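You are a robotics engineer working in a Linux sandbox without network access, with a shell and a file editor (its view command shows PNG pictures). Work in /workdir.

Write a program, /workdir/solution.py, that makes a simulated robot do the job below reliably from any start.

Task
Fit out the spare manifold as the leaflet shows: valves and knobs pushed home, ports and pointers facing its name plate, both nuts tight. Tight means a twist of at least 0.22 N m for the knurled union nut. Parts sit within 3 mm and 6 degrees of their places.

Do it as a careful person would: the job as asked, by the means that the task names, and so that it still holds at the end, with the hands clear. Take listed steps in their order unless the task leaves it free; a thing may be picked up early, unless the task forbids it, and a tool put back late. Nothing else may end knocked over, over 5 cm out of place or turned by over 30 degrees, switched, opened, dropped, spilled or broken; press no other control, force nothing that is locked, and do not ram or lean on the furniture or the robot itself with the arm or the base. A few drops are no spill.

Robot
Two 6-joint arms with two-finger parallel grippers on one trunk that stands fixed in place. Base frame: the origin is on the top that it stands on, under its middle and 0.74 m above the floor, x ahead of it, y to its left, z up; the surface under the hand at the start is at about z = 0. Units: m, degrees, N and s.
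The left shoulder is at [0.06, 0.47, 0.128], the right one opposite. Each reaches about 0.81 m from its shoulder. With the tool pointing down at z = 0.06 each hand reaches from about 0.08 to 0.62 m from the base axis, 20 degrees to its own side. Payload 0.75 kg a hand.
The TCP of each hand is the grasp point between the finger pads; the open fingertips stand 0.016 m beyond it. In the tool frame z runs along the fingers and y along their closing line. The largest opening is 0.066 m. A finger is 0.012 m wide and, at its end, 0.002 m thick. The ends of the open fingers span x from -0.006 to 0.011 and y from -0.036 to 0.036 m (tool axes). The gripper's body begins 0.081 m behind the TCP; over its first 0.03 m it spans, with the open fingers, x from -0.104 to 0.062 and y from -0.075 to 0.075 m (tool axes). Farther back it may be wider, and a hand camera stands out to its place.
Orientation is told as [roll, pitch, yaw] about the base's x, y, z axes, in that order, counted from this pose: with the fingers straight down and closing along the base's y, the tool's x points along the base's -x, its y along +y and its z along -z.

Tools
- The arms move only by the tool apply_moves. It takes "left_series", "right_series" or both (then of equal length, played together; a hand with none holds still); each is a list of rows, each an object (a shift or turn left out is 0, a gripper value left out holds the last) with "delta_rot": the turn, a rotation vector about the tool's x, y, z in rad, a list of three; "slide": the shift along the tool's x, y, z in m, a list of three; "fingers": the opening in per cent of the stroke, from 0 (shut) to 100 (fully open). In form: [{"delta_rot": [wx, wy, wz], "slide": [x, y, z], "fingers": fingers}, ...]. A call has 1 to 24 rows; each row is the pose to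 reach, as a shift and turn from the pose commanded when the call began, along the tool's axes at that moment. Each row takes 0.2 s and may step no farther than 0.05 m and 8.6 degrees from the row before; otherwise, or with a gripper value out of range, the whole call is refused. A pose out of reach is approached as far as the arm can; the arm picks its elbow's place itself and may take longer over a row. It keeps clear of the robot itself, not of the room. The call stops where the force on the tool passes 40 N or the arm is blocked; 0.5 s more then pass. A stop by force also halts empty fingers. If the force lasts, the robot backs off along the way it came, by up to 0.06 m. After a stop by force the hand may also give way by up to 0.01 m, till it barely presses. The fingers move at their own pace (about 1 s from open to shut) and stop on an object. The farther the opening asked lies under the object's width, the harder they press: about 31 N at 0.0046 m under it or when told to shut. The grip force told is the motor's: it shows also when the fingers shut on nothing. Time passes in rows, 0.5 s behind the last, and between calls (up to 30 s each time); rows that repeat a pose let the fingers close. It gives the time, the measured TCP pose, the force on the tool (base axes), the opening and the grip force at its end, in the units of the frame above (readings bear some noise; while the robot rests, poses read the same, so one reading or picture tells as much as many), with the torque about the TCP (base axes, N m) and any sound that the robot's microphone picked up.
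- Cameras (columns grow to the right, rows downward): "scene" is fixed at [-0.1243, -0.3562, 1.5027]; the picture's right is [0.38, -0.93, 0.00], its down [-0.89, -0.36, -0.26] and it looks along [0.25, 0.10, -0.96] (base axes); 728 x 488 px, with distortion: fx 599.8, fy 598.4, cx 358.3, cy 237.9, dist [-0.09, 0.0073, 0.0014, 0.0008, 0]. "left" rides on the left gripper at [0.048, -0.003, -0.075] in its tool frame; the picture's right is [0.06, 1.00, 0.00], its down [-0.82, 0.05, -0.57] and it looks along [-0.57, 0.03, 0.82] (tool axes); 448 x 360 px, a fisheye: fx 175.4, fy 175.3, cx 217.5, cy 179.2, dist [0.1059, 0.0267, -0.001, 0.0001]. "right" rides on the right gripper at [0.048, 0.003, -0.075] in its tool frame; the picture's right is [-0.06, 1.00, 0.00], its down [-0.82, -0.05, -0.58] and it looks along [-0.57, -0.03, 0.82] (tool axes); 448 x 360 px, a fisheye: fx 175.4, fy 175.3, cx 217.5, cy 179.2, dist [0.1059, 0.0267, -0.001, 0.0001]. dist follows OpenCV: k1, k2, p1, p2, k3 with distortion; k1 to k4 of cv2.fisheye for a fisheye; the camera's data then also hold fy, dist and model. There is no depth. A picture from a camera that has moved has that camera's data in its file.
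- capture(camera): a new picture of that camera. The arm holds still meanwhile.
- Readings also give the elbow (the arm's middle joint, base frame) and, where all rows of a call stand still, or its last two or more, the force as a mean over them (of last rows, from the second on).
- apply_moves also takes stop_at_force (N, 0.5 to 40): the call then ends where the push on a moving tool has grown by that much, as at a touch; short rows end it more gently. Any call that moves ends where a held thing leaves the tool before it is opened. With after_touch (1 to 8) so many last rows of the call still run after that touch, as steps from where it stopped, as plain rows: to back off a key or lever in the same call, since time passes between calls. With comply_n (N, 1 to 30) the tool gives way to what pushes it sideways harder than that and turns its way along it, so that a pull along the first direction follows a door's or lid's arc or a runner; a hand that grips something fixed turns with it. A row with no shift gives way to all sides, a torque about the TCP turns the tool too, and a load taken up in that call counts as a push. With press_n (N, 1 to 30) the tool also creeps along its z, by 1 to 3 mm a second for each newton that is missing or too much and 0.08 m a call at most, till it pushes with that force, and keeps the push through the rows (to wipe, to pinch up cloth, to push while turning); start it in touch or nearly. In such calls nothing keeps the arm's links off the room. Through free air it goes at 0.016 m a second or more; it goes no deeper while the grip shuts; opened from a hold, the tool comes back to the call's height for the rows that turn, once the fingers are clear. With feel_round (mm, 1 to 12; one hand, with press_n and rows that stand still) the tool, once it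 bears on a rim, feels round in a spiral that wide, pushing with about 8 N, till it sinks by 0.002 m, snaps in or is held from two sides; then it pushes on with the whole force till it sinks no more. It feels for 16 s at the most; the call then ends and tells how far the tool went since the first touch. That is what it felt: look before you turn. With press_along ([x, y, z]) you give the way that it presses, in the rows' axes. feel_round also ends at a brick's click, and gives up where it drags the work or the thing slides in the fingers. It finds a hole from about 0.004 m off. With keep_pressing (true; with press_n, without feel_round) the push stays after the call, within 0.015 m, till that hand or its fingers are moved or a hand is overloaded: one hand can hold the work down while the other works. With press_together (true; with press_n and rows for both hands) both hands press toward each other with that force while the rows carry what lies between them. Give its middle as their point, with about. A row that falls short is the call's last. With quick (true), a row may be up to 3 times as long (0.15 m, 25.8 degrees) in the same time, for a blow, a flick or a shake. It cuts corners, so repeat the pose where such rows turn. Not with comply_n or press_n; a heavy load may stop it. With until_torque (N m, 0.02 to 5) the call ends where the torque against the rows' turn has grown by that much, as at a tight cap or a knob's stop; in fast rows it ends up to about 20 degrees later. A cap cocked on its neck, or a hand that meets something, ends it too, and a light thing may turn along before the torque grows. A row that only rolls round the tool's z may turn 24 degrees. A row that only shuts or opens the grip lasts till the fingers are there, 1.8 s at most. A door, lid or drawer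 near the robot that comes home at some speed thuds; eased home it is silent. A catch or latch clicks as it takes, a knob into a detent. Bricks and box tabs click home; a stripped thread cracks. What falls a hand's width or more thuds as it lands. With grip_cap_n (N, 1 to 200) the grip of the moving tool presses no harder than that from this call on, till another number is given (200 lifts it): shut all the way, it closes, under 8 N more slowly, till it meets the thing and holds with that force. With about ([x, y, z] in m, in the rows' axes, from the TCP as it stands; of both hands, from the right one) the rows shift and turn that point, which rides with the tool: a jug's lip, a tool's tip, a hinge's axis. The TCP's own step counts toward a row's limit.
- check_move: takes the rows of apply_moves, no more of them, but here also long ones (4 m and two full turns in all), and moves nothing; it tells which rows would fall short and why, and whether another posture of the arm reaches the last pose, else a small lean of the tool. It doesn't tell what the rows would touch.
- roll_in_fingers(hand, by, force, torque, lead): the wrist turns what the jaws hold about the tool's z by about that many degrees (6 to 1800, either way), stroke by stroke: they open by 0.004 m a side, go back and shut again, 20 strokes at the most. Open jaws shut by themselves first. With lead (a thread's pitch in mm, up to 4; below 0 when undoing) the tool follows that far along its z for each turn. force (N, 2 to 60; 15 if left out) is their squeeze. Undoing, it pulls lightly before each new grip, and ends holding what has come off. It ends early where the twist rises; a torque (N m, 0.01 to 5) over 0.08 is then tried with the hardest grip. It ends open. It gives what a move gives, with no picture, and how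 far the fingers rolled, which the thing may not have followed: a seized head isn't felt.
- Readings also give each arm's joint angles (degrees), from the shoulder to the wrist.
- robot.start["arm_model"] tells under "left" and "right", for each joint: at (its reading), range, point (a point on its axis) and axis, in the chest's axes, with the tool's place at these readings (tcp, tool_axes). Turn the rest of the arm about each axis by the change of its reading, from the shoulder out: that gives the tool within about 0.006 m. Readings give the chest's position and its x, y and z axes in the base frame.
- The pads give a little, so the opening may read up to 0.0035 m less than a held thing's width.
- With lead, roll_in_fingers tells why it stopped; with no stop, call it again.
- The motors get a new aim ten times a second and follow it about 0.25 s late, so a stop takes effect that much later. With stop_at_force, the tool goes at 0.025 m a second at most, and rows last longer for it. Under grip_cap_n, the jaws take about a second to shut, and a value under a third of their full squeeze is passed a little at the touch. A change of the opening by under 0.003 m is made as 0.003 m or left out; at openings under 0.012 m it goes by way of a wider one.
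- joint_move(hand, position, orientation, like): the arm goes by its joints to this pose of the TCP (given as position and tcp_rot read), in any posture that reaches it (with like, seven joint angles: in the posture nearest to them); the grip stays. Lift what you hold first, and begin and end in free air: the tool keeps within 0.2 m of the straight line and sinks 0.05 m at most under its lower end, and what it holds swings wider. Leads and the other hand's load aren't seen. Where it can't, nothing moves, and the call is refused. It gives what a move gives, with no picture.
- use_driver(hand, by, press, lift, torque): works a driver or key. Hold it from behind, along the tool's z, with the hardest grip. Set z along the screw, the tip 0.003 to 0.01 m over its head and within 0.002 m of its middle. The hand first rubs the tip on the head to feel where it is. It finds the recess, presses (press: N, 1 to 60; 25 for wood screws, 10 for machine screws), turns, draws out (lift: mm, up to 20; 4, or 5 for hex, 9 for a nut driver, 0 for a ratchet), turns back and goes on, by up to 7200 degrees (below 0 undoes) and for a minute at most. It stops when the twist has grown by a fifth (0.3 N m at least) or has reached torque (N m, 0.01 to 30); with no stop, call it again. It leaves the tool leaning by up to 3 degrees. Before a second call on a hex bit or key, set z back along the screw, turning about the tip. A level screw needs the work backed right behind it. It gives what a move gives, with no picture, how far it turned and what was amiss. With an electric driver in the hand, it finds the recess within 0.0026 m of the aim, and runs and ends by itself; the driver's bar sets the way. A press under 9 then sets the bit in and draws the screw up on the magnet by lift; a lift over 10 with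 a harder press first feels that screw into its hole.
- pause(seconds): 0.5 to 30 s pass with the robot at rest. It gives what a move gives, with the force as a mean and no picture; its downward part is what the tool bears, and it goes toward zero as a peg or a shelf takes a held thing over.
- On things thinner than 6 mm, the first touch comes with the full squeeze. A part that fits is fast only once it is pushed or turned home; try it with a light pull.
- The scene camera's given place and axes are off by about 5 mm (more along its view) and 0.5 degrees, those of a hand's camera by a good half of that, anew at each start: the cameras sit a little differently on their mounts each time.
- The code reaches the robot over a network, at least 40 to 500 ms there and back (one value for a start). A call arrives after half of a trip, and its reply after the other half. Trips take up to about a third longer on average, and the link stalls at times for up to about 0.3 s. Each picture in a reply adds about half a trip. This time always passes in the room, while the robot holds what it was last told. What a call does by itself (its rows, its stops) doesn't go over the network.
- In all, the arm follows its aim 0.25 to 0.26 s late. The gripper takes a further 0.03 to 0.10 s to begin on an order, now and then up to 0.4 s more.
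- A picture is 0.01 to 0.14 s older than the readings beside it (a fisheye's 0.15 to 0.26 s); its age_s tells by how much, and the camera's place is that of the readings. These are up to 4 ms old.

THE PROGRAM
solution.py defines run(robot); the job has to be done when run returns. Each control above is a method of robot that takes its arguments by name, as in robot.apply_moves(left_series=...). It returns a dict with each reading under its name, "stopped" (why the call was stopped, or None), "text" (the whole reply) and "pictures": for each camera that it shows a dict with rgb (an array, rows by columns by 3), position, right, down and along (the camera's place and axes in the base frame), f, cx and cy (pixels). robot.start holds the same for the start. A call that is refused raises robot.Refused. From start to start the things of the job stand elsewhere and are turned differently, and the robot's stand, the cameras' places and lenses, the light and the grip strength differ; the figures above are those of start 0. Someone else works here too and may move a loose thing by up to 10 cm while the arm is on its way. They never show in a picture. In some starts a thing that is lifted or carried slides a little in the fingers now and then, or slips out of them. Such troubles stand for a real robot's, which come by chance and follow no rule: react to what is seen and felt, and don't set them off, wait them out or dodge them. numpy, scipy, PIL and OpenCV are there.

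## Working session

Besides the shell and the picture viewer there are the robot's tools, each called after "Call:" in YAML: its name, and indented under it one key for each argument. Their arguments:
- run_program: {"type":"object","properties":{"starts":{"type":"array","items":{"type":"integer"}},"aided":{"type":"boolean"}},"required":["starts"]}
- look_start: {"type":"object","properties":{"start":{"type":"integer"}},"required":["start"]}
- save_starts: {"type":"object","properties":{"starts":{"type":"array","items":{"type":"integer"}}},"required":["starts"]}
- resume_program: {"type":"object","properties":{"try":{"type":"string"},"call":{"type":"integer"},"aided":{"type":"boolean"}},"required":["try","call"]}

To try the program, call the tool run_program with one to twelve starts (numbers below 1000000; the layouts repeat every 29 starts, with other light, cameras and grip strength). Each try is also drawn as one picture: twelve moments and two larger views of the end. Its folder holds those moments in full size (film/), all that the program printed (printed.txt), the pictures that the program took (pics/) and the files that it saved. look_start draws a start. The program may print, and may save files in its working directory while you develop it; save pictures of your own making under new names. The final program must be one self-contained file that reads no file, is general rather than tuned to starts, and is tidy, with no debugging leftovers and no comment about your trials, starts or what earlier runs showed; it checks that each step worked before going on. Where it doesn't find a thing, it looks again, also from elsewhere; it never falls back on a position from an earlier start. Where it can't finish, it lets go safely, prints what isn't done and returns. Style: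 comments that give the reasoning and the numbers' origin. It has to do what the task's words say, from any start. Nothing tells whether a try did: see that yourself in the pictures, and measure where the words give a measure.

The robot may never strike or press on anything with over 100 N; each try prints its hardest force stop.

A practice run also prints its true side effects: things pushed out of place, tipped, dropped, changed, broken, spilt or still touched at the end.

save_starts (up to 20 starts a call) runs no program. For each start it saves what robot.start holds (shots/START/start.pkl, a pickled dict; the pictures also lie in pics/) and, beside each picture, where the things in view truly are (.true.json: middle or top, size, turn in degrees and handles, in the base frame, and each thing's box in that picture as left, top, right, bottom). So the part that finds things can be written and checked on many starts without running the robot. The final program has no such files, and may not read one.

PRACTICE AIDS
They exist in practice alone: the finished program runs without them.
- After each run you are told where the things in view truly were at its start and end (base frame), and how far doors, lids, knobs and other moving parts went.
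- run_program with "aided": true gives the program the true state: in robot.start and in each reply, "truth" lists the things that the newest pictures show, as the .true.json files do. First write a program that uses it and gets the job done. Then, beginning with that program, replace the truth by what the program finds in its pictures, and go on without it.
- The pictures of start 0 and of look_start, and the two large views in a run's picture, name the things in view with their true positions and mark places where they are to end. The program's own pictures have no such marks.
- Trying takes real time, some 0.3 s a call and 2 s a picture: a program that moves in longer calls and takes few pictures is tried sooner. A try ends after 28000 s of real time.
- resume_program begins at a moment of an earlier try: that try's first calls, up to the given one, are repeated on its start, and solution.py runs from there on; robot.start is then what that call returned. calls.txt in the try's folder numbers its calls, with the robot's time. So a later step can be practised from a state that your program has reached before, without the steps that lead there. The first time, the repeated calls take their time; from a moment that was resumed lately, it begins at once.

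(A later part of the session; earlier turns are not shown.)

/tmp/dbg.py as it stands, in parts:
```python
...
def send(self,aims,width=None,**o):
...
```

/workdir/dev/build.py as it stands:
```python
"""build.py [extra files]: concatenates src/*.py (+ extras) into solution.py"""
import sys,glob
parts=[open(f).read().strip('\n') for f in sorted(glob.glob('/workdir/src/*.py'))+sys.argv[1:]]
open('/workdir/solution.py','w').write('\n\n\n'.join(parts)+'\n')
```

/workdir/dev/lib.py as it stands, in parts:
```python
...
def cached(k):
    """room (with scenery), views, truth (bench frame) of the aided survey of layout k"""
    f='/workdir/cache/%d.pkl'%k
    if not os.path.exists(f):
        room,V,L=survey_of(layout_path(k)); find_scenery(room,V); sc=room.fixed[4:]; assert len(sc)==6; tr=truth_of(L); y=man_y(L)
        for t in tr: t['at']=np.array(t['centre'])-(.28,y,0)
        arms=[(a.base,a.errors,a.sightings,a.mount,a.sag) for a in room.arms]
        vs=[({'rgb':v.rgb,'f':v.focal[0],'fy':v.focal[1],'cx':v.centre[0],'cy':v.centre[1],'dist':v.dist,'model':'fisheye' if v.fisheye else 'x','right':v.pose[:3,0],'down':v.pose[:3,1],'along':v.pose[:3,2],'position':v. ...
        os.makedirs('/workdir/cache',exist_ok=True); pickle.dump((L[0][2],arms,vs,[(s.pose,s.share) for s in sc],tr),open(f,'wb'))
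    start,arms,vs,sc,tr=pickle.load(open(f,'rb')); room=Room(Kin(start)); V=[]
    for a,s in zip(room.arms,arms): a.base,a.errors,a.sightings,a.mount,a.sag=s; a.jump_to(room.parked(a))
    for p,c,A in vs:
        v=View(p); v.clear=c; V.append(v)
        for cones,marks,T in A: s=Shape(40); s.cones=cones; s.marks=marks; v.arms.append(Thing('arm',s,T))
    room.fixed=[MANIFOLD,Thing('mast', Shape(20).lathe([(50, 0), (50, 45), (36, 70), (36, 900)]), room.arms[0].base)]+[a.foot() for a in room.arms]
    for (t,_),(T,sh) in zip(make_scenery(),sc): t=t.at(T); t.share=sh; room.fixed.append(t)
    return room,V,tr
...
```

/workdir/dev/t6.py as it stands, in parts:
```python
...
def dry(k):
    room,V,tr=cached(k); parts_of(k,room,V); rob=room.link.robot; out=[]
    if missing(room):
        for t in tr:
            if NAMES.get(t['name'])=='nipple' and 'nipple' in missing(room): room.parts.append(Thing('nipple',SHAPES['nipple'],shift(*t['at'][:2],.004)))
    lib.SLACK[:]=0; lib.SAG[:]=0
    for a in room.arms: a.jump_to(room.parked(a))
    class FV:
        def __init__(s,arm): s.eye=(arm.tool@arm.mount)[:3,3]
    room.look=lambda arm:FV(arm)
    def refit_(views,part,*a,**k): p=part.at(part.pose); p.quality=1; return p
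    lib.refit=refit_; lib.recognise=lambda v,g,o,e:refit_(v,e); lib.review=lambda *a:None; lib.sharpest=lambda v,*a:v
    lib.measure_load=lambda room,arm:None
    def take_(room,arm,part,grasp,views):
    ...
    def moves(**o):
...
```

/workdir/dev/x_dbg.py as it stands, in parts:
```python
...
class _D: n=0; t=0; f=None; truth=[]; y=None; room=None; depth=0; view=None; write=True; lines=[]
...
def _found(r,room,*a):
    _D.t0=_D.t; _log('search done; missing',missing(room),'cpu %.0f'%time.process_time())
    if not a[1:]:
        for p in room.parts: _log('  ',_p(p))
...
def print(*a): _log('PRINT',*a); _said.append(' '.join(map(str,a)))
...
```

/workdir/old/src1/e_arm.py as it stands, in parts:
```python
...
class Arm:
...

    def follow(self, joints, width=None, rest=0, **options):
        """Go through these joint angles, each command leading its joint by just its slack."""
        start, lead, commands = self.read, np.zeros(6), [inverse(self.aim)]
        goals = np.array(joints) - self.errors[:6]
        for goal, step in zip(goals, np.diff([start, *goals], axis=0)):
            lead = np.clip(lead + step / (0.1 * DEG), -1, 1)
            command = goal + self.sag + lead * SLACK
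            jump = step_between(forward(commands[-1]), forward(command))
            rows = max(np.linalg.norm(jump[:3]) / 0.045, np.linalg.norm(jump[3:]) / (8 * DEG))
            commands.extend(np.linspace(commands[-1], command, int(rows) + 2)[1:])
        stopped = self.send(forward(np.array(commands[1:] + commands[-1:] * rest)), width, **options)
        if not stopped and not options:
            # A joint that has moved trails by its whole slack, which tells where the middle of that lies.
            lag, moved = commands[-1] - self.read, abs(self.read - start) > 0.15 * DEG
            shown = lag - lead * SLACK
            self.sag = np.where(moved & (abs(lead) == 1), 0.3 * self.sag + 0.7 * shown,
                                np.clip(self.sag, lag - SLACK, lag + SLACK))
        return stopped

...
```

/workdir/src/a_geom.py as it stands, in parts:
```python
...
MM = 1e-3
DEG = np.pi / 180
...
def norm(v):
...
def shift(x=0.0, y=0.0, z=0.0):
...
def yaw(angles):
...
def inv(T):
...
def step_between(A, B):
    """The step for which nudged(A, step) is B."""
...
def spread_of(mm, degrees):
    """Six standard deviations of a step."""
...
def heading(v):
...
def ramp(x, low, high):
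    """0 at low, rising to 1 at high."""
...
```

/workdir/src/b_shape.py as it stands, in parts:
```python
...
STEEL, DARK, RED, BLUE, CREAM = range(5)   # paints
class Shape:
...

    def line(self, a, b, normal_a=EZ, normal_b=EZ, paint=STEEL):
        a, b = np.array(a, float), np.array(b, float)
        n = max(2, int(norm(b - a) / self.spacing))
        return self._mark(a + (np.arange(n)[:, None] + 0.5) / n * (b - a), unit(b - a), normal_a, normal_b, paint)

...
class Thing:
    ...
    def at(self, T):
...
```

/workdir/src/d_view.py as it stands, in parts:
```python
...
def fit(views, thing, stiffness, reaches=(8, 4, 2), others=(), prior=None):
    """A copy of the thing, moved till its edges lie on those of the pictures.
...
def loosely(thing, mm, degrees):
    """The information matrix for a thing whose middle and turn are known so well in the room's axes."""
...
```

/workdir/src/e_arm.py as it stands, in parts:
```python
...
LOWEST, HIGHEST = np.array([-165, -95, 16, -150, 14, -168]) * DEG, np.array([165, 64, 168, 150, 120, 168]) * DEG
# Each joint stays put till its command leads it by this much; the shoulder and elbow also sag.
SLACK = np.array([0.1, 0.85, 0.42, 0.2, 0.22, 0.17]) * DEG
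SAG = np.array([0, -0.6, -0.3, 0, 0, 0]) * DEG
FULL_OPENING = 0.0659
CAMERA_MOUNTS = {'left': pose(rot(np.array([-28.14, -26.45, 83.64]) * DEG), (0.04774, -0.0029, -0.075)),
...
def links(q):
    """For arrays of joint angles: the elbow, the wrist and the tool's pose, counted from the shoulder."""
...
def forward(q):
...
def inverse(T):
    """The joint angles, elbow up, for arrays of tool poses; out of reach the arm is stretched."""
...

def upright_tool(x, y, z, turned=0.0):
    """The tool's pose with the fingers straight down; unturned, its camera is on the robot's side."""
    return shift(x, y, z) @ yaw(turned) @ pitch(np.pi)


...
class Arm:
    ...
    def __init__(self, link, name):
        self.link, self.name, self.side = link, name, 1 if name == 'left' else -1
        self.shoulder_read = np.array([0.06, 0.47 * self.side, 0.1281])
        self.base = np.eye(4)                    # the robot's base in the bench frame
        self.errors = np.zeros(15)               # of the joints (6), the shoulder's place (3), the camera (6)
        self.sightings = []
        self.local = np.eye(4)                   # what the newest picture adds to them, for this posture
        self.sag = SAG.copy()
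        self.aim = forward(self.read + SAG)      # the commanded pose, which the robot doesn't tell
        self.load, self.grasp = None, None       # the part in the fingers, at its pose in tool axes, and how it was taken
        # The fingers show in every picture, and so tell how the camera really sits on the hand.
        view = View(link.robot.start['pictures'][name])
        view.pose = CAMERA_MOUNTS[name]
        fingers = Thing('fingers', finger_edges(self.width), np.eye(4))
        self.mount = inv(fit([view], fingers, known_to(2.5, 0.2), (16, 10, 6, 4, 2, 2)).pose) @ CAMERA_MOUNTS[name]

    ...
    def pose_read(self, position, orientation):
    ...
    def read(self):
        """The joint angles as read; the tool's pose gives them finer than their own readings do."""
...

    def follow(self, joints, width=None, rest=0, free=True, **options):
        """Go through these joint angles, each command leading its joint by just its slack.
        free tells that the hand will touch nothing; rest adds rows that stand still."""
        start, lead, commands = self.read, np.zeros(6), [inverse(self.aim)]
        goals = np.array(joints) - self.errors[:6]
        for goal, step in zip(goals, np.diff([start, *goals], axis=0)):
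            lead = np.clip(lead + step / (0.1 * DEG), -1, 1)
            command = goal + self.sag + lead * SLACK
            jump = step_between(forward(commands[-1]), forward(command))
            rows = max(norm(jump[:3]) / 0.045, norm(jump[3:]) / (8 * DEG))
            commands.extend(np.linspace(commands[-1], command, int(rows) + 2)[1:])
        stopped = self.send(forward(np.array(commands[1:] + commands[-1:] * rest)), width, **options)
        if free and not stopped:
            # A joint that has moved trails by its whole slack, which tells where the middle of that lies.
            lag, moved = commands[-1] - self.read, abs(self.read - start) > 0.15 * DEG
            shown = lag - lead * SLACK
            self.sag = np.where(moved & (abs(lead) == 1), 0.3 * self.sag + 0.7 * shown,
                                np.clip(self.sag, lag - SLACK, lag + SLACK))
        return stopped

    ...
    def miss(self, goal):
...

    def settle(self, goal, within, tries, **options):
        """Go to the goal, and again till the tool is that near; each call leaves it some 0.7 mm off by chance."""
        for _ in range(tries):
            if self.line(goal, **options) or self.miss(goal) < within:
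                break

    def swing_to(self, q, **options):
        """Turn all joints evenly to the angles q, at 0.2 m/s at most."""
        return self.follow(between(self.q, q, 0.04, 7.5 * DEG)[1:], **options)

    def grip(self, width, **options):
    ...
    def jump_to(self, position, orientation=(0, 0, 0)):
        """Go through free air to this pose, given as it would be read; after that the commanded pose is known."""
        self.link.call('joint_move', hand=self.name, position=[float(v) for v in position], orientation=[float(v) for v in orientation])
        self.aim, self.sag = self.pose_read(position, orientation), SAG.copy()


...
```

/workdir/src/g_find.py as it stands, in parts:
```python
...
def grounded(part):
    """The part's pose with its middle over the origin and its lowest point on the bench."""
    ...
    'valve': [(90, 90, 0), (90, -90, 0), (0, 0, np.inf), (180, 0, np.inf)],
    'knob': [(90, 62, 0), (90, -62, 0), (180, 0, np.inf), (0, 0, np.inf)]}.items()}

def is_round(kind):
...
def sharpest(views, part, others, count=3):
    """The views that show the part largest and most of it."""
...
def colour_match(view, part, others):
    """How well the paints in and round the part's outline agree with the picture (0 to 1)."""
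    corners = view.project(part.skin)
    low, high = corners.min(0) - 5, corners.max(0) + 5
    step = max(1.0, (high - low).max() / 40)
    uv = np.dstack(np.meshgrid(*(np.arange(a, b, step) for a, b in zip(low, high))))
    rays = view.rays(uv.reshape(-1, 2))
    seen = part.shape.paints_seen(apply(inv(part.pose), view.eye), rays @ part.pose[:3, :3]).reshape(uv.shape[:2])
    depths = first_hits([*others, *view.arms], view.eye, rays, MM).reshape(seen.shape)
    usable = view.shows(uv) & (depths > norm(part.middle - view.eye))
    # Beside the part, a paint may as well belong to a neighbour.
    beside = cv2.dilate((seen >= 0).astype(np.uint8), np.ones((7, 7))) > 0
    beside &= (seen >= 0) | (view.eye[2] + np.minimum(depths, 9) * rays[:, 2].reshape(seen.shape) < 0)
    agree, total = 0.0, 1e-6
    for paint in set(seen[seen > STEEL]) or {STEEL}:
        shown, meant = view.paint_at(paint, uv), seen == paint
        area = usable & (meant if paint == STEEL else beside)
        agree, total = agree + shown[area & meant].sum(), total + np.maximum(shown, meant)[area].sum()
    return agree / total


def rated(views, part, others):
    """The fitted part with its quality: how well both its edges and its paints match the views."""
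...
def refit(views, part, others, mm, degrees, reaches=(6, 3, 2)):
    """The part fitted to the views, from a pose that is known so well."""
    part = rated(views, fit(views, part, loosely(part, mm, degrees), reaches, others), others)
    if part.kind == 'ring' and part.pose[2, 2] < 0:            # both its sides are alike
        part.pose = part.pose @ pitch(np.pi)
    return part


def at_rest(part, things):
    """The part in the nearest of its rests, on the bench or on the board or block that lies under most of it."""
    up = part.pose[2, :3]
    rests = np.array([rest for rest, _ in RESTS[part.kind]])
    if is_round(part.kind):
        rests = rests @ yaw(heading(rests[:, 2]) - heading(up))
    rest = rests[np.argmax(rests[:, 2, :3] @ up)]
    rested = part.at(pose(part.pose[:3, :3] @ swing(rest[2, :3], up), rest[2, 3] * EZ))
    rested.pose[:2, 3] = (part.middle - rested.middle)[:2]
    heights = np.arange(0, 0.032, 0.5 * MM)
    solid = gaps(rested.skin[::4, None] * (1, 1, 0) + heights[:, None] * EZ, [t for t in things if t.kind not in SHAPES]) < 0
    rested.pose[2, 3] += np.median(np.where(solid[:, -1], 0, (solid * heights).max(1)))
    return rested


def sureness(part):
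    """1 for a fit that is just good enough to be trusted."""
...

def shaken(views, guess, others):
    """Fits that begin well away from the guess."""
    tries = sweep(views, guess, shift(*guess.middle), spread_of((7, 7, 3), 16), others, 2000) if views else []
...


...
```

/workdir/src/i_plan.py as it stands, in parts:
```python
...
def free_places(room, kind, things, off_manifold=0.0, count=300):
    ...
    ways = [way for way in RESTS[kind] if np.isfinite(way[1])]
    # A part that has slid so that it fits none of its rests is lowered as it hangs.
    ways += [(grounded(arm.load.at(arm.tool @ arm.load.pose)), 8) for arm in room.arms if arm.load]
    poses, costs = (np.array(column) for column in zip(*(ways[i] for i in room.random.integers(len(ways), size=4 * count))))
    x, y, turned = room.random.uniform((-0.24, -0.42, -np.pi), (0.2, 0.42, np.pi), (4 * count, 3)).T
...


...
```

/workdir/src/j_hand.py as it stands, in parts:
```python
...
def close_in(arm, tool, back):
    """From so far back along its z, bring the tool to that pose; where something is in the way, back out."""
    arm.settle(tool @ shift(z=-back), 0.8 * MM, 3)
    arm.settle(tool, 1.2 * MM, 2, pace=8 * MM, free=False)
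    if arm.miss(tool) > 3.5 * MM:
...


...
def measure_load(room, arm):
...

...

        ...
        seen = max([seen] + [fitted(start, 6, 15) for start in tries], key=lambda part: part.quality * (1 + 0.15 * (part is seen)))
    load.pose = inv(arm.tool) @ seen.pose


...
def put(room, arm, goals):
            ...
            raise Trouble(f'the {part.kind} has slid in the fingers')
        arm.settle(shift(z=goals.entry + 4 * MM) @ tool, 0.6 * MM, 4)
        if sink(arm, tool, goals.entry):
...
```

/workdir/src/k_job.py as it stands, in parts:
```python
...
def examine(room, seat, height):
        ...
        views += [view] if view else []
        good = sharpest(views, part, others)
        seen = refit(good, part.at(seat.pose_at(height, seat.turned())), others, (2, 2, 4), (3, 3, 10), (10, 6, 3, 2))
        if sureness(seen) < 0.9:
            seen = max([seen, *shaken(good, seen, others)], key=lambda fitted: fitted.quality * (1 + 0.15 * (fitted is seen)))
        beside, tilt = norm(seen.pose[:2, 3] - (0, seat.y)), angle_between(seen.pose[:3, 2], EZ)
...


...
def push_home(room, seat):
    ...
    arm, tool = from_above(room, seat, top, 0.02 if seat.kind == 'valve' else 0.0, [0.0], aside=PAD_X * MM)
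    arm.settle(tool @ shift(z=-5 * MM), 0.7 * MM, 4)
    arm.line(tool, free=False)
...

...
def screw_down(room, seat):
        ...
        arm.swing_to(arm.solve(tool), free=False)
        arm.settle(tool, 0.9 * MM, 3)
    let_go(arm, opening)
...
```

```bash
cd /workdir/dev; export OMP_NUM_THREADS=1; cat > t8.py <<'E'
from lib import *
D=pickle.load(open('/tmp/lag.pkl','rb')); np.set_printoptions(precision=2)
D=[d for d in D]; 
def model(q,P):
    el,wr,T=links(q); out=np.array([np.cos(q[0]),np.sin(q[0]),0]); a,b,c=el@out,(wr-el)@out,T[:3,2]@out*.1
    g1=a*P[0]+b*P[1]+c*P[2]; g2=b*P[3]+c*P[4]
    sag=np.array([0,P[5]-g1,P[6]-g2,0,-P[7]*c,0]); slack=np.array([P[8],P[9]+P[10]*abs(g1),P[11]+P[12]*abs(g2),P[13],P[14],P[15]])
    return sag*DEG,slack*DEG
def sim(d,P):
    C,q=d[3],d[4].copy(); n=max(1,len(C)-4)
    sag,slack=model(d[5],P)
    if len(C)>5: q=C[n-1]-sag-np.sign(C[n-1]-C[n-2])*slack
    for c in C[n:]: q=np.clip(q,c-sag-slack,c-sag+slack)
    return q
def res(P,D):
    return np.array([np.r_[(forward(q)-forward(d[5]))[:3,3]*1e3/.8,(q-d[5])/DEG/.25] for d in D for q in[sim(d,P)]])
from scipy.optimize import least_squares
P=np.array([3.37,1.62,1.69,3,.5,-.25,.5,2.5,.15,.47,.5,.04,.4,.2,.2,.17])
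S=D[:330]+D[330::6]
P=least_squares(lambda P:res(P,S).ravel(),P,loss='soft_l1',diff_step=1e-2,max_nfev=8).x; print(P)
R=res(P,D); E=R[:,:3]*.8; n=np.array([len(d[3])-1 for d in D]); mad=lambda x:1.48*np.median(abs(x),0)
for name,m in(('1 row',n==1),('2-5',(n>1)&(n<6)),('long',n>=6)): print(name,m.sum(),mad(E[m]),E[m].std(0),mad(R[m,3:])*.25)
same=np.array([a[0]==b[0] and a[2]==b[2] for a,b in zip(D,D[1:])]); print('autocorr',[np.corrcoef(R[:-1][same,j].clip(-3,3),R[1:][same,j].clip(-3,3))[0,1].round(2) for j in range(9)])
print(np.corrcoef(R[n>=6,3:].T))
E
time python t8.py
```

```text
[ 3.31  1.84  1.42  2.37 -0.01 -0.21  0.31  2.5   0.14  0.52  0.53  0.54 -0.1   0.19  0.2   0.22]
1 row 45 [0.56 0.73 0.59] [1.19 1.1  6.55] [0.05 0.12 0.22 0.15 0.19 0.11]
2-5 175 [0.9  0.95 0.87] [1.1  1.15 3.1 ] [0.13 0.19 0.3  0.24 0.23 0.22]
long 969 [0.9  0.84 0.9 ] [0.97 0.92 1.17] [0.16 0.2  0.24 0.2  0.21 0.24]
autocorr [np.float64(0.18), np.float64(0.17), np.float64(0.11), np.float64(0.1), np.float64(0.06), np.float64(0.1), np.float64(0.13), np.float64(0.03), np.float64(0.1)]
[[ 1.   -0.05  0.05 -0.41 -0.04  0.78]
 [-0.05  1.   -0.73  0.01  0.39 -0.02]
 [ 0.05 -0.73  1.   -0.04 -0.75  0.05]
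 [-0.41  0.01 -0.04  1.    0.06 -0.45]
 [-0.04  0.39 -0.75  0.06  1.   -0.06]
 [ 0.78 -0.02  0.05 -0.45 -0.06  1.  ]]
real	0m7.257s
user	0m7.147s
sys	0m0.052s
```

```bash
cd /workdir; export OMP_NUM_THREADS=1; cat > dev/sub.py <<'E'
import os; os.chdir('/workdir')
def sub(p,a,b):
    import glob
    if '/' not in p: p=glob.glob('src/'+p+'_*.py')[0]
    s=open(p).read(); assert s.count(a)>=1,(p,a); open(p,'w').write(s.replace(a,b))
def between(p,a,z,b):
    """replace from a up to (not including) z"""
    import glob
    if '/' not in p: p=glob.glob('src/'+p+'_*.py')[0]
    s=open(p).read(); i=s.index(a); j=s.index(z,i+1) if z else len(s); open(p,'w').write(s[:i]+b+s[j:])
E
cd dev; python - <<'E'
from sub import *
between('e','# Each joint stays put','FULL_OPENING =','')
sub('e','''def upright_tool(''','''def friction(q):
    """How far each joint sags under its command, and by how much more that has to lead it before it moves.
    Both are fitted to commands and readings, and grow with the levers at which the links' weights hang."""
    elbow, wrist, T = links(q)
    upper, fore, hand = np.array([elbow, wrist - elbow, T[:3, 2]]) @ (np.cos(q[0]), np.sin(q[0]), 0)
    load = 3.3 * upper + 1.84 * fore + 0.14 * hand
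    return (np.array([0, 0.21 + load, 2.37 * fore - 0.31, 0, 0.25 * hand, 0]) * DEG,
            np.array([0.14, 0.52 + 0.53 * abs(load), 0.47, 0.19, 0.2, 0.22]) * DEG)


def upright_tool(''')
sub('e','''        self.sag = SAG.copy()
        self.aim = forward(self.read + SAG)      # the commanded pose, which the robot doesn't tell
''','''        self.aim = None                          # the commanded pose, which the robot doesn't tell
''')
between('e','    def follow(','    def line(','''    def follow(self, joints, width=None, rest=0, **options):
        """Go through these joint angles, each command leading its joint by just its slack; rest adds rows that stand still."""
        lead, commands = np.zeros(6), [inverse(self.aim)]
        goals = np.array(joints) - self.errors[:6]
        for goal, step in zip(goals, np.diff([self.read, *goals], axis=0)):
            lead = np.clip(lead + step / (0.1 * DEG), -1, 1)
            sag, slack = friction(goal + self.errors[:6])
            command = goal - sag + lead * slack
            jump = step_between(forward(commands[-1]), forward(command))
            rows = max(norm(jump[:3]) / 0.045, norm(jump[3:]) / (8 * DEG))
            commands.extend(np.linspace(commands[-1], command, int(rows) + 2)[1:])
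        return self.send(forward(np.array(commands[1:] + commands[-1:] * rest)), width, **options)

''')
between('e','    def settle(','    def swing_to(','''    def settle(self, goal, within, tries, **options):
        """Go to the goal, and again till the tool is that near. Each call ends some 0.9 mm off
        along each axis by chance, so only a small share of a miss is taken for a lasting error."""
        aim = goal
        for _ in range(tries):
            if self.line(aim, **options) or self.miss(goal) < within:
                break
            aim = shift(*0.3 * np.clip((goal - self.tool)[:3, 3], -3 * MM, 3 * MM)) @ aim

''')
sub('e',"self.aim, self.sag = self.pose_read(position, orientation), SAG.copy()","self.aim = self.pose_read(position, orientation)")
for f in 'jk': sub(f,", free=False","")
sub('j','''    arm.settle(tool @ shift(z=-back), 0.8 * MM, 3)
    arm.settle(tool, 1.2 * MM, 2, pace=8 * MM)''','''    arm.settle(tool @ shift(z=-back), 2.5 * MM, 2)
    arm.settle(tool, 1.5 * MM, 3, pace=8 * MM)''')
sub('j',"arm.settle(shift(z=goals.entry + 4 * MM) @ tool, 0.6 * MM, 4)","arm.settle(shift(z=goals.entry + 4 * MM) @ tool, 1.2 * MM, 3)")
sub('k',"arm.settle(tool @ shift(z=-5 * MM), 0.7 * MM, 4)","arm.settle(tool @ shift(z=-5 * MM), 1.2 * MM, 3)")
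sub('k',"arm.settle(tool, 0.9 * MM, 3)","arm.settle(tool, 1.2 * MM, 3)")
sub('k','''        good = sharpest(views, part, others)
        seen = refit(good, part''','''        seen = refit(views, part''')
sub('k',"shaken(good,","shaken(views,")
# in-hand estimate only taken over when it is sure
sub('j',"    load.pose = inv(arm.tool) @ seen.pose\n","    if sureness(seen) > 0.8:\n        load.pose = inv(arm.tool) @ seen.pose\n")
sub('i','''    # A part that has slid so that it fits none of its rests is lowered as it hangs.
    ways += [(grounded(arm.load.at(arm.tool @ arm.load.pose)), 8) for arm in room.arms if arm.load]
''','''    # A part that has slid so that it fits none of its rests is lowered as it hangs, as far as the fingers let it.
    ways += [(shift(z=gap) @ grounded(arm.load.at(arm.tool @ arm.load.pose)), 8 + 300 * gap)
             for arm in room.arms if arm.load for gap in (0, 6 * MM, 16 * MM)]
''')
# colours and rests
sub('g','''        agree, total = agree + shown[area & meant].sum(), total + np.maximum(shown, meant)[area].sum()
''','''        # A ring's steel middle is all that tells it from a plug's flange.
        bare = 1 - ramp(shown[area & (seen == STEEL) & ~meant].sum() / ((area & (seen == STEEL)).sum() + 1), 0.4, 0.9)
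        agree, total = agree + bare * shown[area & meant].sum(), total + np.maximum(shown, meant)[area].sum()
''')
sub('g',"'knob': [(90, 62, 0), (90, -62, 0), (180, 0, np.inf), (0, 0, np.inf)]}","'knob': [(90, 62, 0), (90, -62, 0), (90, 180, np.inf), (180, 0, np.inf), (0, 0, np.inf)]}")
sub('g','''    if is_round(part.kind):
        rests = rests @ yaw(heading(rests[:, 2]) - heading(up))
''','''    # A knob lies at any roll at which its pointer keeps off the bench.
    if is_round(part.kind) or part.kind == 'knob' and up[0] > -0.45:
        rests = rests @ yaw(heading(rests[:, 2]) - heading(up))
''')
sub('g','''    part = rated(views, fit(views, part, loosely(part, mm, degrees), reaches, others), others)
''','''    rolled = np.diag(spread_of(0, (0, 0, 15 * (part.kind == 'knob'))) ** 2)
    stiffness = np.linalg.inv(np.linalg.inv(loosely(part, mm, degrees)) + rolled)
    part = rated(views, fit(views, part, stiffness, reaches, others), others)
''')
sub('dev/lib.py',"a.base,a.errors,a.sightings,a.mount,a.sag=s","a.base,a.errors,a.sightings,a.mount,_=s")
sub('dev/lib.py',"a.mount,a.sag) for","a.mount,0) for")
sub('dev/t6.py',"lib.SLACK[:]=0; lib.SAG[:]=0","lib.friction=lambda q:(np.zeros(6),np.zeros(6))")
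sub('dev/x_dbg.py',"if not a[1:]:","if not a[1:] and _D.t<200:")
E
python t3.py x 2 19 9 27; cd ..; python dev/build.py dev/x_dbg.py
```

```text
2 close 0   8s
19 close 3   ring[-0 0 -1 tilt 10/0 s1.08] ring[194 -164 -6 tilt 0/0 s1.51] 13s
9 close 6 ['nipple']  38s
27 close 2   28s
```

Call:
run_program:
  starts: [0,2,5]
  aided: true

```text
start 0: the program ran to its end; ended at 3434 s after 2726 calls; force stops 0; side effects: mf valve2 is still touched; picture: runs/019_start0/film.png
truly, at the start (base frame, m): centring ring middle [0.174, 0.233, 0.006], turned -80.0 degrees; hose nipple middle [0.201, -0.023, 0.01], turned -122.0 degrees; centring ring middle [0.275, 0.083, 0.007], turned 16.0 degrees; blanking plug middle [0.085, 0.103, 0.02], turned -26.0 degrees; manifold y valve middle [0.069, -0.17, 0.015], turned 123.0 degrees; cream stem knob middle [0.124, 0.162, 0.012], turned -118.0 degrees; manifold y valve middle [0.204, -0.577, 0.015], turned -45.0 degrees; cream stem knob middle [0.389, 0.33, 0.012], turned 123.0 degrees; manifold y valve middle [0.207, -0.201, 0.018], turned 165.0 degrees; cream stem knob middle [0.507, 0.038, 0.012], turned 167.0 degrees; manifold y valve middle [0.362, -0.586, 0.015], turned -92.0 degrees; cream stem knob middle [0.172, -0.099, 0.012], turned 115.0 degrees; knurled union nut middle [0.338, -0.183, 0.016], turned 8.0 degrees; knurled union nut middle [0.44, -0.037, 0.013], turned 34.0 degrees; fittings board middle [0.335, 0.17, 0.015], turned -90.0 degrees; valve board middle [0.335, -0.435, 0.011], turned -90.0 degrees
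truly, at the end (base frame, m): hose nipple middle [0.28, 0.041, 0.114], turned -61.0 degrees; centring ring middle [0.28, -0.282, 0.092], turned -31.0 degrees; blanking plug middle [0.279, -0.283, 0.114], turned -101.0 degrees; manifold y valve middle [0.066, -0.276, 0.015], turned 162.0 degrees; cream stem knob middle [0.124, 0.162, 0.012], turned -118.0 degrees; manifold y valve middle [0.204, -0.577, 0.015], turned -45.0 degrees; cream stem knob middle [0.389, 0.33, 0.012], turned 123.0 degrees; manifold y valve middle [0.323, -0.453, 0.308], turned -151.0 degrees; cream stem knob middle [0.507, 0.038, 0.012], turned 167.0 degrees; manifold y valve middle [0.362, -0.586, 0.015], turned -92.0 degrees; cream stem knob middle [0.172, -0.099, 0.012], turned 115.0 degrees; knurled union nut middle [0.28, -0.282, 0.092], turned -50.0 degrees; knurled union nut middle [0.28, 0.042, 0.092], turned 50.0 degrees; black thumb nut middle [0.285, 0.494, 0.124], turned -90.0 degrees; black thumb nut middle [0.285, 0.406, 0.124], turned -90.0 degrees; red clamp bar middle [0.285, 0.45, 0.109], turned -90.0 degrees
63 troubles; Not done: valve 1, valve 2, valve 3, valve 4, knob 1, knob 2, knob 3, knob 4; t 3434 cpu 663 s, 339 MB

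start 2: the program ran to its end; ended at 3521 s after 2783 calls; force stops 13, the hardest at 44 N; side effects: mf valve2 is still touched; picture: runs/019_start2/film.png
truly, at the start (base frame, m): centring ring middle [0.155, 0.042, 0.006], turned -135.0 degrees; hose nipple middle [0.373, 0.006, 0.02], turned -116.0 degrees; centring ring middle [0.261, 0.165, 0.012], turned 131.0 degrees; blanking plug middle [0.203, -0.032, 0.02], turned 79.0 degrees; manifold y valve middle [0.37, -0.557, 0.015], turned 155.0 degrees; cream stem knob middle [0.484, 0.048, 0.012], turned -39.0 degrees; manifold y valve middle [0.253, -0.521, 0.016], turned -109.0 degrees; cream stem knob middle [0.355, -0.149, 0.015], turned 73.0 degrees; manifold y valve middle [0.451, -0.175, 0.015], turned 139.0 degrees; cream stem knob middle [0.38, -0.066, 0.012], turned -73.0 degrees; manifold y valve middle [0.433, -0.41, 0.018], turned 11.0 degrees; cream stem knob middle [0.13, -0.163, 0.013], turned -113.0 degrees; knurled union nut middle [0.4, 0.29, 0.013], turned 142.0 degrees; knurled union nut middle [0.128, -0.043, 0.013], turned 88.0 degrees; fittings board middle [0.346, 0.167, 0.015], turned -90.0 degrees; valve board middle [0.304, -0.416, 0.011], turned -88.0 degrees
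truly, at the end (base frame, m): hose nipple middle [0.28, 0.042, 0.114], turned -116.0 degrees; blanking plug middle [0.279, -0.282, 0.114], turned 78.0 degrees; manifold y valve middle [0.37, -0.557, 0.015], turned 155.0 degrees; cream stem knob middle [0.484, 0.048, 0.012], turned -39.0 degrees; manifold y valve middle [0.253, -0.521, 0.016], turned -109.0 degrees; cream stem knob middle [0.355, -0.149, 0.015], turned 73.0 degrees; manifold y valve middle [0.322, -0.46, 0.295], turned -93.0 degrees; cream stem knob middle [0.38, -0.066, 0.012], turned -73.0 degrees; manifold y valve middle [0.433, -0.41, 0.018], turned 11.0 degrees; cream stem knob middle [0.13, -0.163, 0.013], turned -113.0 degrees; knurled union nut middle [0.28, 0.042, 0.092], turned 156.0 degrees; knurled union nut middle [0.28, -0.282, 0.092], turned -30.0 degrees; black thumb nut middle [0.285, 0.494, 0.124], turned -90.0 degrees; black thumb nut middle [0.285, 0.406, 0.124], turned -90.0 degrees; red clamp bar middle [0.285, 0.45, 0.109], turned -90.0 degrees; clear trap hood middle [0.285, 0.45, 0.068], turned -90.0 degrees
64 troubles; Not done: valve 1, valve 2, valve 3, valve 4, knob 1, knob 2, knob 3, knob 4; t 3521 cpu 615 s, 331 MB

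start 5: the program ran to its end; ended at 2875 s after 1975 calls; force stops 8, the hardest at 47 N; side effects: mf valve2 is still touched; picture: runs/019_start5/film.png
truly, at the start (base frame, m): centring ring middle [0.346, 0.263, 0.006], turned 149.0 degrees; hose nipple middle [0.462, 0.29, 0.02], turned -161.0 degrees; centring ring middle [0.169, -0.012, 0.006], turned 169.0 degrees; blanking plug middle [0.42, -0.006, 0.02], turned 177.0 degrees; manifold y valve middle [0.368, -0.212, 0.015], turned -100.0 degrees; cream stem knob middle [0.178, 0.11, 0.012], turned -22.0 degrees; manifold y valve middle [0.462, -0.28, 0.015], turned 164.0 degrees; cream stem knob middle [0.349, -0.1, 0.012], turned -27.0 degrees; manifold y valve middle [0.41, -0.404, 0.019], turned 146.0 degrees; cream stem knob middle [0.485, 0.174, 0.012], turned 135.0 degrees; manifold y valve middle [0.201, -0.261, 0.016], turned 161.0 degrees; cream stem knob middle [0.229, 0.064, 0.016], turned -172.0 degrees; knurled union nut middle [0.335, -0.021, 0.016], turned 118.0 degrees; knurled union nut middle [0.169, -0.069, 0.013], turned 110.0 degrees; fittings board middle [0.335, 0.17, 0.015], turned -90.0 degrees; new cartridge middle [0.275, 0.3, 0.028], turned -90.0 degrees
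truly, at the end (base frame, m): hose nipple middle [0.281, 0.041, 0.114], turned 1.0 degrees; blanking plug middle [0.28, -0.282, 0.114], turned 155.0 degrees; manifold y valve middle [0.368, -0.212, 0.015], turned -100.0 degrees; cream stem knob middle [0.178, 0.11, 0.012], turned -22.0 degrees; manifold y valve middle [0.462, -0.28, 0.015], turned 164.0 degrees; cream stem knob middle [0.349, -0.1, 0.012], turned -27.0 degrees; manifold y valve middle [0.008, -0.262, 0.149], turned -48.0 degrees; cream stem knob middle [0.485, 0.174, 0.012], turned 135.0 degrees; manifold y valve middle [0.119, -0.053, 0.015], turned -163.0 degrees; cream stem knob middle [0.229, 0.064, 0.016], turned -172.0 degrees; knurled union nut middle [0.28, 0.042, 0.092], turned -166.0 degrees; knurled union nut middle [0.28, -0.282, 0.092], turned 51.0 degrees; black thumb nut middle [0.285, 0.494, 0.124], turned -90.0 degrees; black thumb nut middle [0.285, 0.406, 0.124], turned -90.0 degrees; red clamp bar middle [0.285, 0.45, 0.109], turned -90.0 degrees; clear trap hood middle [0.285, 0.45, 0.068], turned -90.0 degrees
45 troubles; Not done: valve 1, valve 2, valve 3, valve 4, knob 1, knob 2, knob 3, knob 4; t 2874 cpu 448 s, 329 MB
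```

```bash
cd /workdir/runs; sed -n '16,400p' 019_start0/dbg.txt | awk '/== bring valve/{c++} c<3' | sed -e 's/ tilt/ t/; s/  */ /g' | cut -c1-150 | grep -v "recognise\|^[0-9]* [0-9]*s put [0-9]\|put at\|sink from"
```

```text
53 79s == bring left centring ring
56 102s take left ring[-104.2 353.5 6.4] t1 hd0 s1.28(e0.79) err[1.8 0.5 0.4] tt0 ty-80 band [0. 0. 0.] lean 0 cost 0.4 toolz [-0. 0. -1.]
60 116s last look ring[-106.8 354.5 7.1] t3 hd-0 s1.84(e0.87) err[-0.8 1.5 1.1] tt0 ty-80
65 121s closed in [-0.9 0.3 -0.3 -0.1 0.1 0.1] q [-64.7 -2.2 137.8 -1.4 42.2 26.8]
68 124s held w24.3 vs plan [-1.4 -0.1 -1.3 -0.4 1.4 -0.1] vs last [ 0.3 -0.6 -1.2 -0.4 1.6 -0. ] ring[-106.5 353.9 58.5] t1 hd0 s1.54(e0.77) err[-0.5 
71 127s held w24.3 vs plan [-1.9 -0. -0.7 0.2 1.3 -0.1] vs last [-0.5 0. 0.7 0.6 -0. -0. ] ring[ 3.1 162.9 108. ] t1 hd45 s1.47(e0.73) err[ 0.1 -0.1 1
75 131s sunk True [-0.1 0.7 1.2] F [ 4.3 -6.9 15.7] w24.3
80 138s examine left centring ring z92.1 xy [-0.4 -1. ] ring[ -0.4 161.1 92.1] t2 hd180 s1.52(e0.76) err[-0.4 -0.9 0.1] tt0 ty-34 2
80 138s == bring right centring ring
82 140s take left ring[ -5.9 204. 5.6] t2 hd0 s1.34(e0.74) err[-0.9 1. -1.4] tt8 ty16 band [0. 0. 0.] lean 15 cost 1.7 toolz [ 0. -0.3 -1. ]
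85 159s last look ring[ -4.8 204.7 7.4] t8 hd-0 s1.56(e0.80) err[0.2 1.7 0.4] tt8 ty16
88 162s closed in [ 0.8 -0. -0.8 0.1 0.1 -0.2] q [-55.4 16.8 113.4 -23.8 33.5 52.7]
91 166s held w24.3 vs plan [-1.4 -0.1 -0.1 -0.7 -2.4 -0.2] vs last [-0.9 -0.2 -0.4 -0.7 -2.2 0.2] ring[ -6. 204.5 57.7] t10 hd-0 s1.51(e0.75) err[0. 1
94 169s held w24.3 vs plan [-1.3 -0.2 0. -0.8 -2.3 -0.2] vs last [ 0.1 -0. 0.1 -0.1 0.1 0. ] ring[-118.2 173.8 20.3] t0 hd17 s1.33(e0.72) err[-1.2 -0.
97 171s sunk True [-0.4 -0.1 1. ] F [ 0.3 -0.5 9. ] w24.3
99 175s == bring right centring ring
101 177s take right ring[-118.2 172.1 6.7] t1 hd16 s1.34(e0.74) err[-1.2 0.1 0.7] tt0 ty31 band [0. 0. 0.] lean 0 cost 0.3 toolz [ 0. -0. -1.]
104 188s last look ring[-118.2 171.3 7.1] t0 hd16 s1.70(e0.85) err[-1.2 -0.7 1.1] tt0 ty31
106 191s closed in [-0. -0.5 0.4 -0. 0.1 -0.1] q [ 79. 43.8 63.1 -0.1 73.3 -27.2]
109 194s held w24.3 vs plan [-0.6 0.1 -2.6 -0. -0.8 0.1] vs last [ 0.3 0.2 0.1 0.1 -0.6 0. ] ring[-118.7 171. 56.7] t1 hd17 s1.63(e0.80) err[-0.7 0. 0
112 199s held w24.3 vs plan [-0.8 0.2 -2.3 0.2 -0.5 0.1] vs last [-0.2 0. 0.3 0.2 0.3 0. ] ring[ 0.4 -163.6 105.5] t1 hd-60 s1.44(e0.68) err[0.4 0.4 0
112 199s PRINT right centring ring: the ring has slid in the fingers
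112 199s == put aside
113 199s held w24.3 vs plan [-0.8 0.2 -2.3 0.2 -0.6 0.1] vs last [-0. -0. -0. -0. -0.1 -0. ] ring[ 0.4 -163.6 105.5] t1 hd-60 s1.46(e0.69) err[0.4 0.4
116 217s held w24.3 vs plan [-0.5 0.2 -2.8 0. -1.2 0.1] vs last [ 0.4 0. -0.6 -0.2 -0.6 -0. ] ring[ 75.5 -118.4 28.2] t1 hd-69 s1.69(e0.80) err[-0.5 -
119 219s sunk True [-0.1 -0.8 -0.6] F [2.6 0.8 5.1] w24.3
121 222s == bring right centring ring
123 224s take right ring[ 76. -116.4 6.6] t1 hd-69 s1.34(e0.74) err[ 0. -0.4 0.6] tt0 ty-53 band [0. 0. 0.] lean 0 cost 0.4 toolz [ 0. 0. -1.]
125 228s last look ring[ 75.8 -116.4 7.4] t1 hd-69 s1.81(e0.87) err[-0.2 -0.4 1.4] tt0 ty-53
127 230s closed in [ 0.6 -0.1 -0.1 -0.1 0.3 0.2] q [ 38.6 16.1 111. -0.3 52.7 2.7]
130 234s held w24.5 vs plan [-1.4 0.2 -0.5 0. -0.1 -0.2] vs last [-0. -0. 0.5 -0. 0.2 -0. ] ring[ 75.8 -116.1 55. ] t0 hd-68 s1.71(e0.83) err[-0.2 -0.
133 236s held w24.5 vs plan [-1.8 0.1 0.2 0.2 -0.6 -0.2] vs last [-0.4 -0. 0.7 0.2 -0.4 -0. ] ring[ 0.4 -161.6 107.6] t0 hd-45 s1.57(e0.72) err[-0.6 0
135 238s sunk True [-0. -0.2 -0.4] F [ 1.3 -0.3 11.8] w24.5
140 244s examine right centring ring z92.4 xy [-0.3 0.1] ring[ -0.3 -162. 92.4] t1 hd-180 s1.56(e0.77) err[-0.3 -0. 0.4] tt0 ty-30 2
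140 244s == bring hose nipple
144 250s take right nipple[-79.2 96.7 10.4] t101 hd12 s1.06(e0.50) err[-0.2 -0.3 0.4] tt101 ty-122 band [ 0. 0. 25.] lean 90 cost 1.0 toolz [ 0.2 0. -
146 255s last look nipple[-78.8 97. 9.5] t101 hd12 s1.17(e0.54) err[ 0.2 0. -0.5] tt101 ty-122
148 258s closed in [-0.5 1. 0.4 -0.1 0.1 0.2] q [ 78.2 27.1 94. -13.2 55. -106. ]
151 260s held w12.3 vs plan [ 0. 0. -2.2 0.1 0.2 -0.2] vs last [-0.1 1.3 -0.5 0. 0.2 -0. ] nipple[-78.6 97.8 58.2] t101 hd12 s1.41(e0.74) err[ 0.4 -0.
154 266s held w12.3 vs plan [-0.8 -0.3 -1.1 0.1 -0.4 -0. ] vs last [-0.8 -0.3 1.1 -0. -0.6 0.2] nipple[ -1.6 164.1 127.8] t0 hd135 s1.11(e0.57) err[-0
158 270s sunk True [-1.2 0.2 1.3] F [-2.1 -0.1 6.6] w12.3
165 278s examine hose nipple z94.2 xy [-0.3 -0.5] nipple[ -0.2 161.4 114.2] t1 hd-180 s1.23(e0.58) err[-0.2 0.4 0.2] tt0 ty-59 3
165 278s == bring blanking plug
167 281s take right plug[-195.7 223.3 19.6] t1 hd-0 s1.38(e0.75) err[-0.7 0.3 -0.4] tt0 ty-26 band [ 0. 0. 25.] lean 15 cost 0.1 toolz [-0.1 0.2 -1. ]
169 286s last look plug[-195.1 223.8 17.7] t1 hd0 s1.57(e0.80) err[-0.1 0.8 -2.3] tt0 ty-26
171 289s closed in [-0.1 0.4 -0.5 0.1 0.1 -0.2] q [ 84.6 42.2 64.7 10. 60.8 -39.3]
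174 292s held w12.5 vs plan [ 1.4 -0. -0.8 -0.3 1.1 0.2] vs last [-0.4 -0.7 -1. 0. 0.7 -0. ] plug[-194.3 223.9 67.2] t0 hd-0 s1.33(e0.66) err[-0.3 -0.
176 296s held w12.5 vs plan [ 1.3 -0.1 -0.8 -0.3 1.1 0.2] vs last [-0.1 -0. 0.1 -0. -0. 0. ] plug[ -0.5 -162.2 130.5] t1 hd-75 s0.98(e0.48) err[ 0.5 0
179 299s sunk True [0.3 0.7 2.1] F [0.4 2.2 9.8] w12.5
184 305s examine blanking plug z94.1 xy [0.5 0.5] plug[ 0.4 -161.6 114.1] t0 hd-180 s1.42(e0.70) err[-0.6 0.4 0.1] tt0 ty-100 2
184 305s == bring left union nut
187 315s take right nut[160.5 83.8 14.3] t1 hd-0 s1.51(e0.81) err[0.5 0.8 1.3] tt0 ty34 band [ 0. 0. 15.] lean 15 cost 0.1 toolz [ 0.2 0.2 -1. ]
189 320s last look nut[159.5 82.9 14.6] t2 hd-0 s1.77(e0.83) err[-0.5 -0.1 1.6] tt0 ty34
191 322s closed in [ 0.7 -0.8 0. 0.3 0.2 0.2] q [49.4 40.1 69.9 -2.6 53.7 6. ]
194 326s held w38.6 vs plan [ 1.8 0.1 0.5 -0.4 0.2 -0.2] vs last [ 0. -1. 0.9 -0.2 -0.2 0.1] nut[159.8 81.5 62. ] t2 hd0 s1.73(e0.76) err[-0.2 -0.5 2.
197 330s held w38.6 vs plan [ 1.8 0. 0.4 -0.7 0.2 -0.1] vs last [ 0. -0.1 -0.1 -0.3 0. 0.1] nut[ 1.2 163.6 157.1] t0 hd30 s1.50(e0.67) err[ 0.2 -0.4 1
207 340s sunk True [ 0.2 -0.7 0.4] F [ 1.6 3.9 12.9] w38.6
212 346s examine left union nut z87.1 xy [0. 0.] nut[ -0.2 162.1 99.6] t1 hd180 s1.55(e0.76) err[-0.2 0.1 1.6] tt0 ty64 2
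212 346s == fasten left union nut turned 0.0 False
215 355s above left q [-63.6 24.9 67.6 0.2 87.3 -78.4]
219 361s closed in [-0.2 1.3 -0.6 -0.2 0.1 -0.2] q [ -63.4 26.2 76. -0.2 77.7 -150.1]
224 373s stroke False Tz 0.10 [ -0.2 0.5 1.6 -0. -0.2 -60.4] w39.0
235 399s stroke False Tz 0.04 [ 0.2 -0.6 1.6 -0. 0.4 -60.3] w38.4
244 437s stroke False Tz 0.06 [ 0.1 0.2 2.3 0.1 0.4 -60.4] w38.4
253 468s STOPPED stopped in row 11 (left hand): the torque grew by the amount asked; the commanded pose is now the measured one
253 468s stroke True Tz -0.20 [ -1. 0.2 0.8 0.3 -0.1 -170.5] w39.1
263 483s tighten 0.48 [ 1. 0.3 -2.5 0.2 0.4 6.3]
268 489s examine left union nut z79.8 xy [0.7 0.1] nut[ 0.7 162.2 92.3] t0 hd180 s1.26(e0.68) err[0.7 0.2 0.3] tt0 ty50 2
268 489s == bring right union nut
271 494s take right nut[ 58.2 -62.9 16.9] t10 hd-0 s1.50(e0.78) err[0.2 0.1 0.9] tt11 ty8 band [ 0. 0. 15.] lean 0 cost 0.0 toolz [-0.2 -0. -1. ]
274 506s last look nut[ 57.8 -62.6 17.9] t10 hd-0 s1.55(e0.81) err[-0.2 0.4 1.9] tt11 ty8
278 510s closed in [ 1.1 -0.8 1.7 0.2 0.2 -0.1] q [42.4 23.2 98.7 6.9 66.1 69.6]
281 513s held w38.6 vs plan [-1.2 -0.2 -1.2 -0.6 -0. 0.1] vs last [-0.3 0.2 -0.9 -0.6 0.2 -0. ] nut[ 56.2 -63.2 66.3] t10 hd0 s1.41(e0.68) err[ 0.2 -0
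284 516s held w38.6 vs plan [-1.2 -0. -1.4 -0. 0.2 0.1] vs last [ 0. 0.2 -0.2 0.6 0.3 -0. ] nut[ -2.4 -165.2 156.2] t1 hd-30 s1.18(e0.61) err[-0.4 -0.
294 526s sunk True [ 0.1 -0.1 0.6] F [ 1.9 3.2 17.5] w38.6
300 533s examine right union nut z86.7 xy [-0.1 -0. ] nut[ -0.1 -162.2 99.2] t1 hd-180 s1.42(e0.71) err[-0.1 -0.2 1.2] tt0 ty-22 2
300 533s == fasten right union nut turned 0.0 False
303 538s above right q [ 40.6 -11.6 115.7 0.1 76.1 25.7]
310 548s closed in [ 0.3 0.6 0.7 0.1 -0. -0.1] q [ 40.7 -8. 123. 0.1 65. -150.3]
315 561s stroke False Tz 0.07 [ 0.3 0.5 1.9 -0.1 0.1 -60.4] w38.4
324 587s stroke False Tz 0.10 [ 0.1 0.8 2. -0.1 -0.1 -60.3] w38.8
333 618s stroke False Tz 0.03 [ 0.7 -0.1 1.9 -0.1 0.2 -60.5] w38.8
341 645s STOPPED stopped in row 16 (right hand): the torque grew by the amount asked; the commanded pose is now the measured one
341 645s stroke True Tz -0.20 [ 0.8 0.9 1.8 -0.4 -0. -150.7] w38.8
350 658s tighten 0.45 [ 0.4 0.4 -1.3 -0. 0.3 6.4]
355 664s examine right union nut z81.0 xy [-0. 0.1] nut[ 0.1 -162.2 93.5] t1 hd-180 s1.36(e0.76) err[ 0.1 -0.2 1.5] tt0 ty-50 2
355 664s == bring valve 1
357 668s take right valve[-211.7 -49.9 13.5] t90 hd123 s1.38(e0.79) err[-0.7 0.1 -1.5] tt90 ty123 band [ 0. 0. 14.] lean 75 cost 0.3 toolz [-0.2 -0.2 
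359 673s last look valve[-211.6 -49.9 13.8] t89 hd123 s1.54(e0.84) err[-0.6 0.1 -1.2] tt90 ty123
364 678s closed in [-0.9 -0.3 -1.9 -0. -0.8 -0.7] q [ 82.1 5.4 127.7 11.7 56.9 42.1]
367 681s held w24.5 vs plan [ 0.5 1.4 4.2 -13.7 -2.3 -4.8] vs last [ -0.9 1. 2.3 -13.7 -3.2 -5.4] valve[-212.2 -50.6 69.5] t86 hd126 s1.14(e0.60) err[
370 688s held w27.9 vs plan [ 0.2 0.1 2.9 -3.5 0.4 -0.7] vs last [-0.3 -1.3 -1.3 10.2 2.8 4. ] valve[-10.1 79.1 144. ] t4 hd-115 s1.44(e0.75) err[-1.1
374 692s sunk False [-1.2 0.4 17.4] F [3.1 1.9 3.1] w29.1
376 693s held w29.1 vs plan [0.5 0. 1.9 9.6 1.1 2.7] vs last [ 0.3 -0.1 -1. 13.2 0.7 3.3] valve[-10. 79.1 143.5] t1 hd-118 s1.56(e0.79) err[-4. 2.1 0.
376 693s PRINT valve 1: the valve has slid in the fingers
376 693s == put aside
377 693s held w29.1 vs plan [ 0.5 0. 1.3 11.2 1.8 2.9] vs last [ 0.1 -0. -0.6 1.6 0.7 0.3] valve[-10.1 79.2 143.6] t2 hd-119 s1.56(e0.79) err[-4.1 2.2
381 711s held w29.1 vs plan [0.9 0.1 0.8 0.7 2. 0.3] vs last [ 0.4 0. -0.5 -10.5 0.2 -2.4] valve[ 185.6 -152.1 38.9] t91 hd-19 s1.45(e0.76) err[ 0.6 -
385 715s sunk False [-0.6 2.6 3.3] F [-1.4 -0.7 2.7] w29.1
387 716s held w29.1 vs plan [0.9 0. 0.7 0.2 2.2 0.2] vs last [ 0. -0. -0.1 -0.5 0.3 -0.1] valve[ 186. -152.4 33.6] t91 hd-19 s1.66(e0.85) err[ 0. -0.4
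391 720s sunk False [0.3 3.4 4. ] F [1.7 1.1 3.9] w29.1
393 721s held w29.1 vs plan [0.9 0. 0.5 0.6 2.3 0.3] vs last [ 0. 0. -0.2 0.4 0.1 0.1] valve[ 186.3 -152.5 35.7] t91 hd-19 s1.61(e0.82) err[ 0.3 -0.5 
397 725s sunk False [1.6 3.4 4.4] F [1.4 0.3 4. ] w29.1
399 726s held w29.1 vs plan [ 0.9 -0. 0.4 0.5 2.4 0.3] vs last [-0. -0. -0.1 -0. 0.1 0. ] valve[ 188.4 -153.2 35. ] t91 hd-20 s1.60(e0.82) err[ 0.4 -1
403 730s sunk False [1.1 2.6 4.8] F [2.5 0.3 4.3] w29.1
405 731s held w29.1 vs plan [ 0.9 -0. 0.3 0.5 2.6 0.3] vs last [-0. -0. -0.1 -0.1 0.1 0. ] valve[ 184.5 -152.9 34.2] t91 hd-20 s1.64(e0.84) err[-0.5 -
409 735s sunk False [0.9 3.8 4.4] F [-3.5 -1.5 1.5] w29.1
411 736s held w29.1 vs plan [ 0.9 -0.1 0.3 0.4 2.6 0.3] vs last [-0. -0. -0. -0. 0. 0.] valve[ 186.6 -150.8 34.9] t91 hd-19 s1.65(e0.84) err[-0.4 -0.8
415 740s sunk False [1.1 4.2 4.7] F [2.2 1.2 4.5] w29.1
416 741s PRINT valve 1: the valve did not go down into its place
416 741s == put aside
417 741s held w29.1 vs plan [ 0.9 -0.1 0.2 0.7 2.5 0.4] vs last [-0. 0. -0.1 0.3 -0. 0. ] valve[ 187. -154.6 35.3] t91 hd-19 s1.50(e0.77) err[-0. -0.6
422 758s held w29.1 vs plan [ 0.8 -0.1 0.3 0.4 2.6 0.3] vs last [-0.1 -0. 0.2 -0.3 0. -0.1] valve[-196.4 -135.1 34.4] t90 hd172 s1.70(e0.86) err[-0.4 
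426 762s sunk True [ 0.9 -1.1 2. ] F [-0.8 1. 5.9] w29.1
428 765s == bring valve 1
430 768s take right valve[-73.4 -80.6 16.9] t86 hd74 s1.39(e0.75) err[-0.4 0.4 -1.1] tt85 ty165 band [ 0. 0. 14.] lean 90 cost 0.3 toolz [ 0.1 -0. -1.
432 772s last look valve[-73.1 -81.2 17.3] t86 hd74 s1.06(e0.61) err[-0.1 -0.2 -0.7] tt85 ty165
438 779s PRINT valve 1: the fingers met something
```

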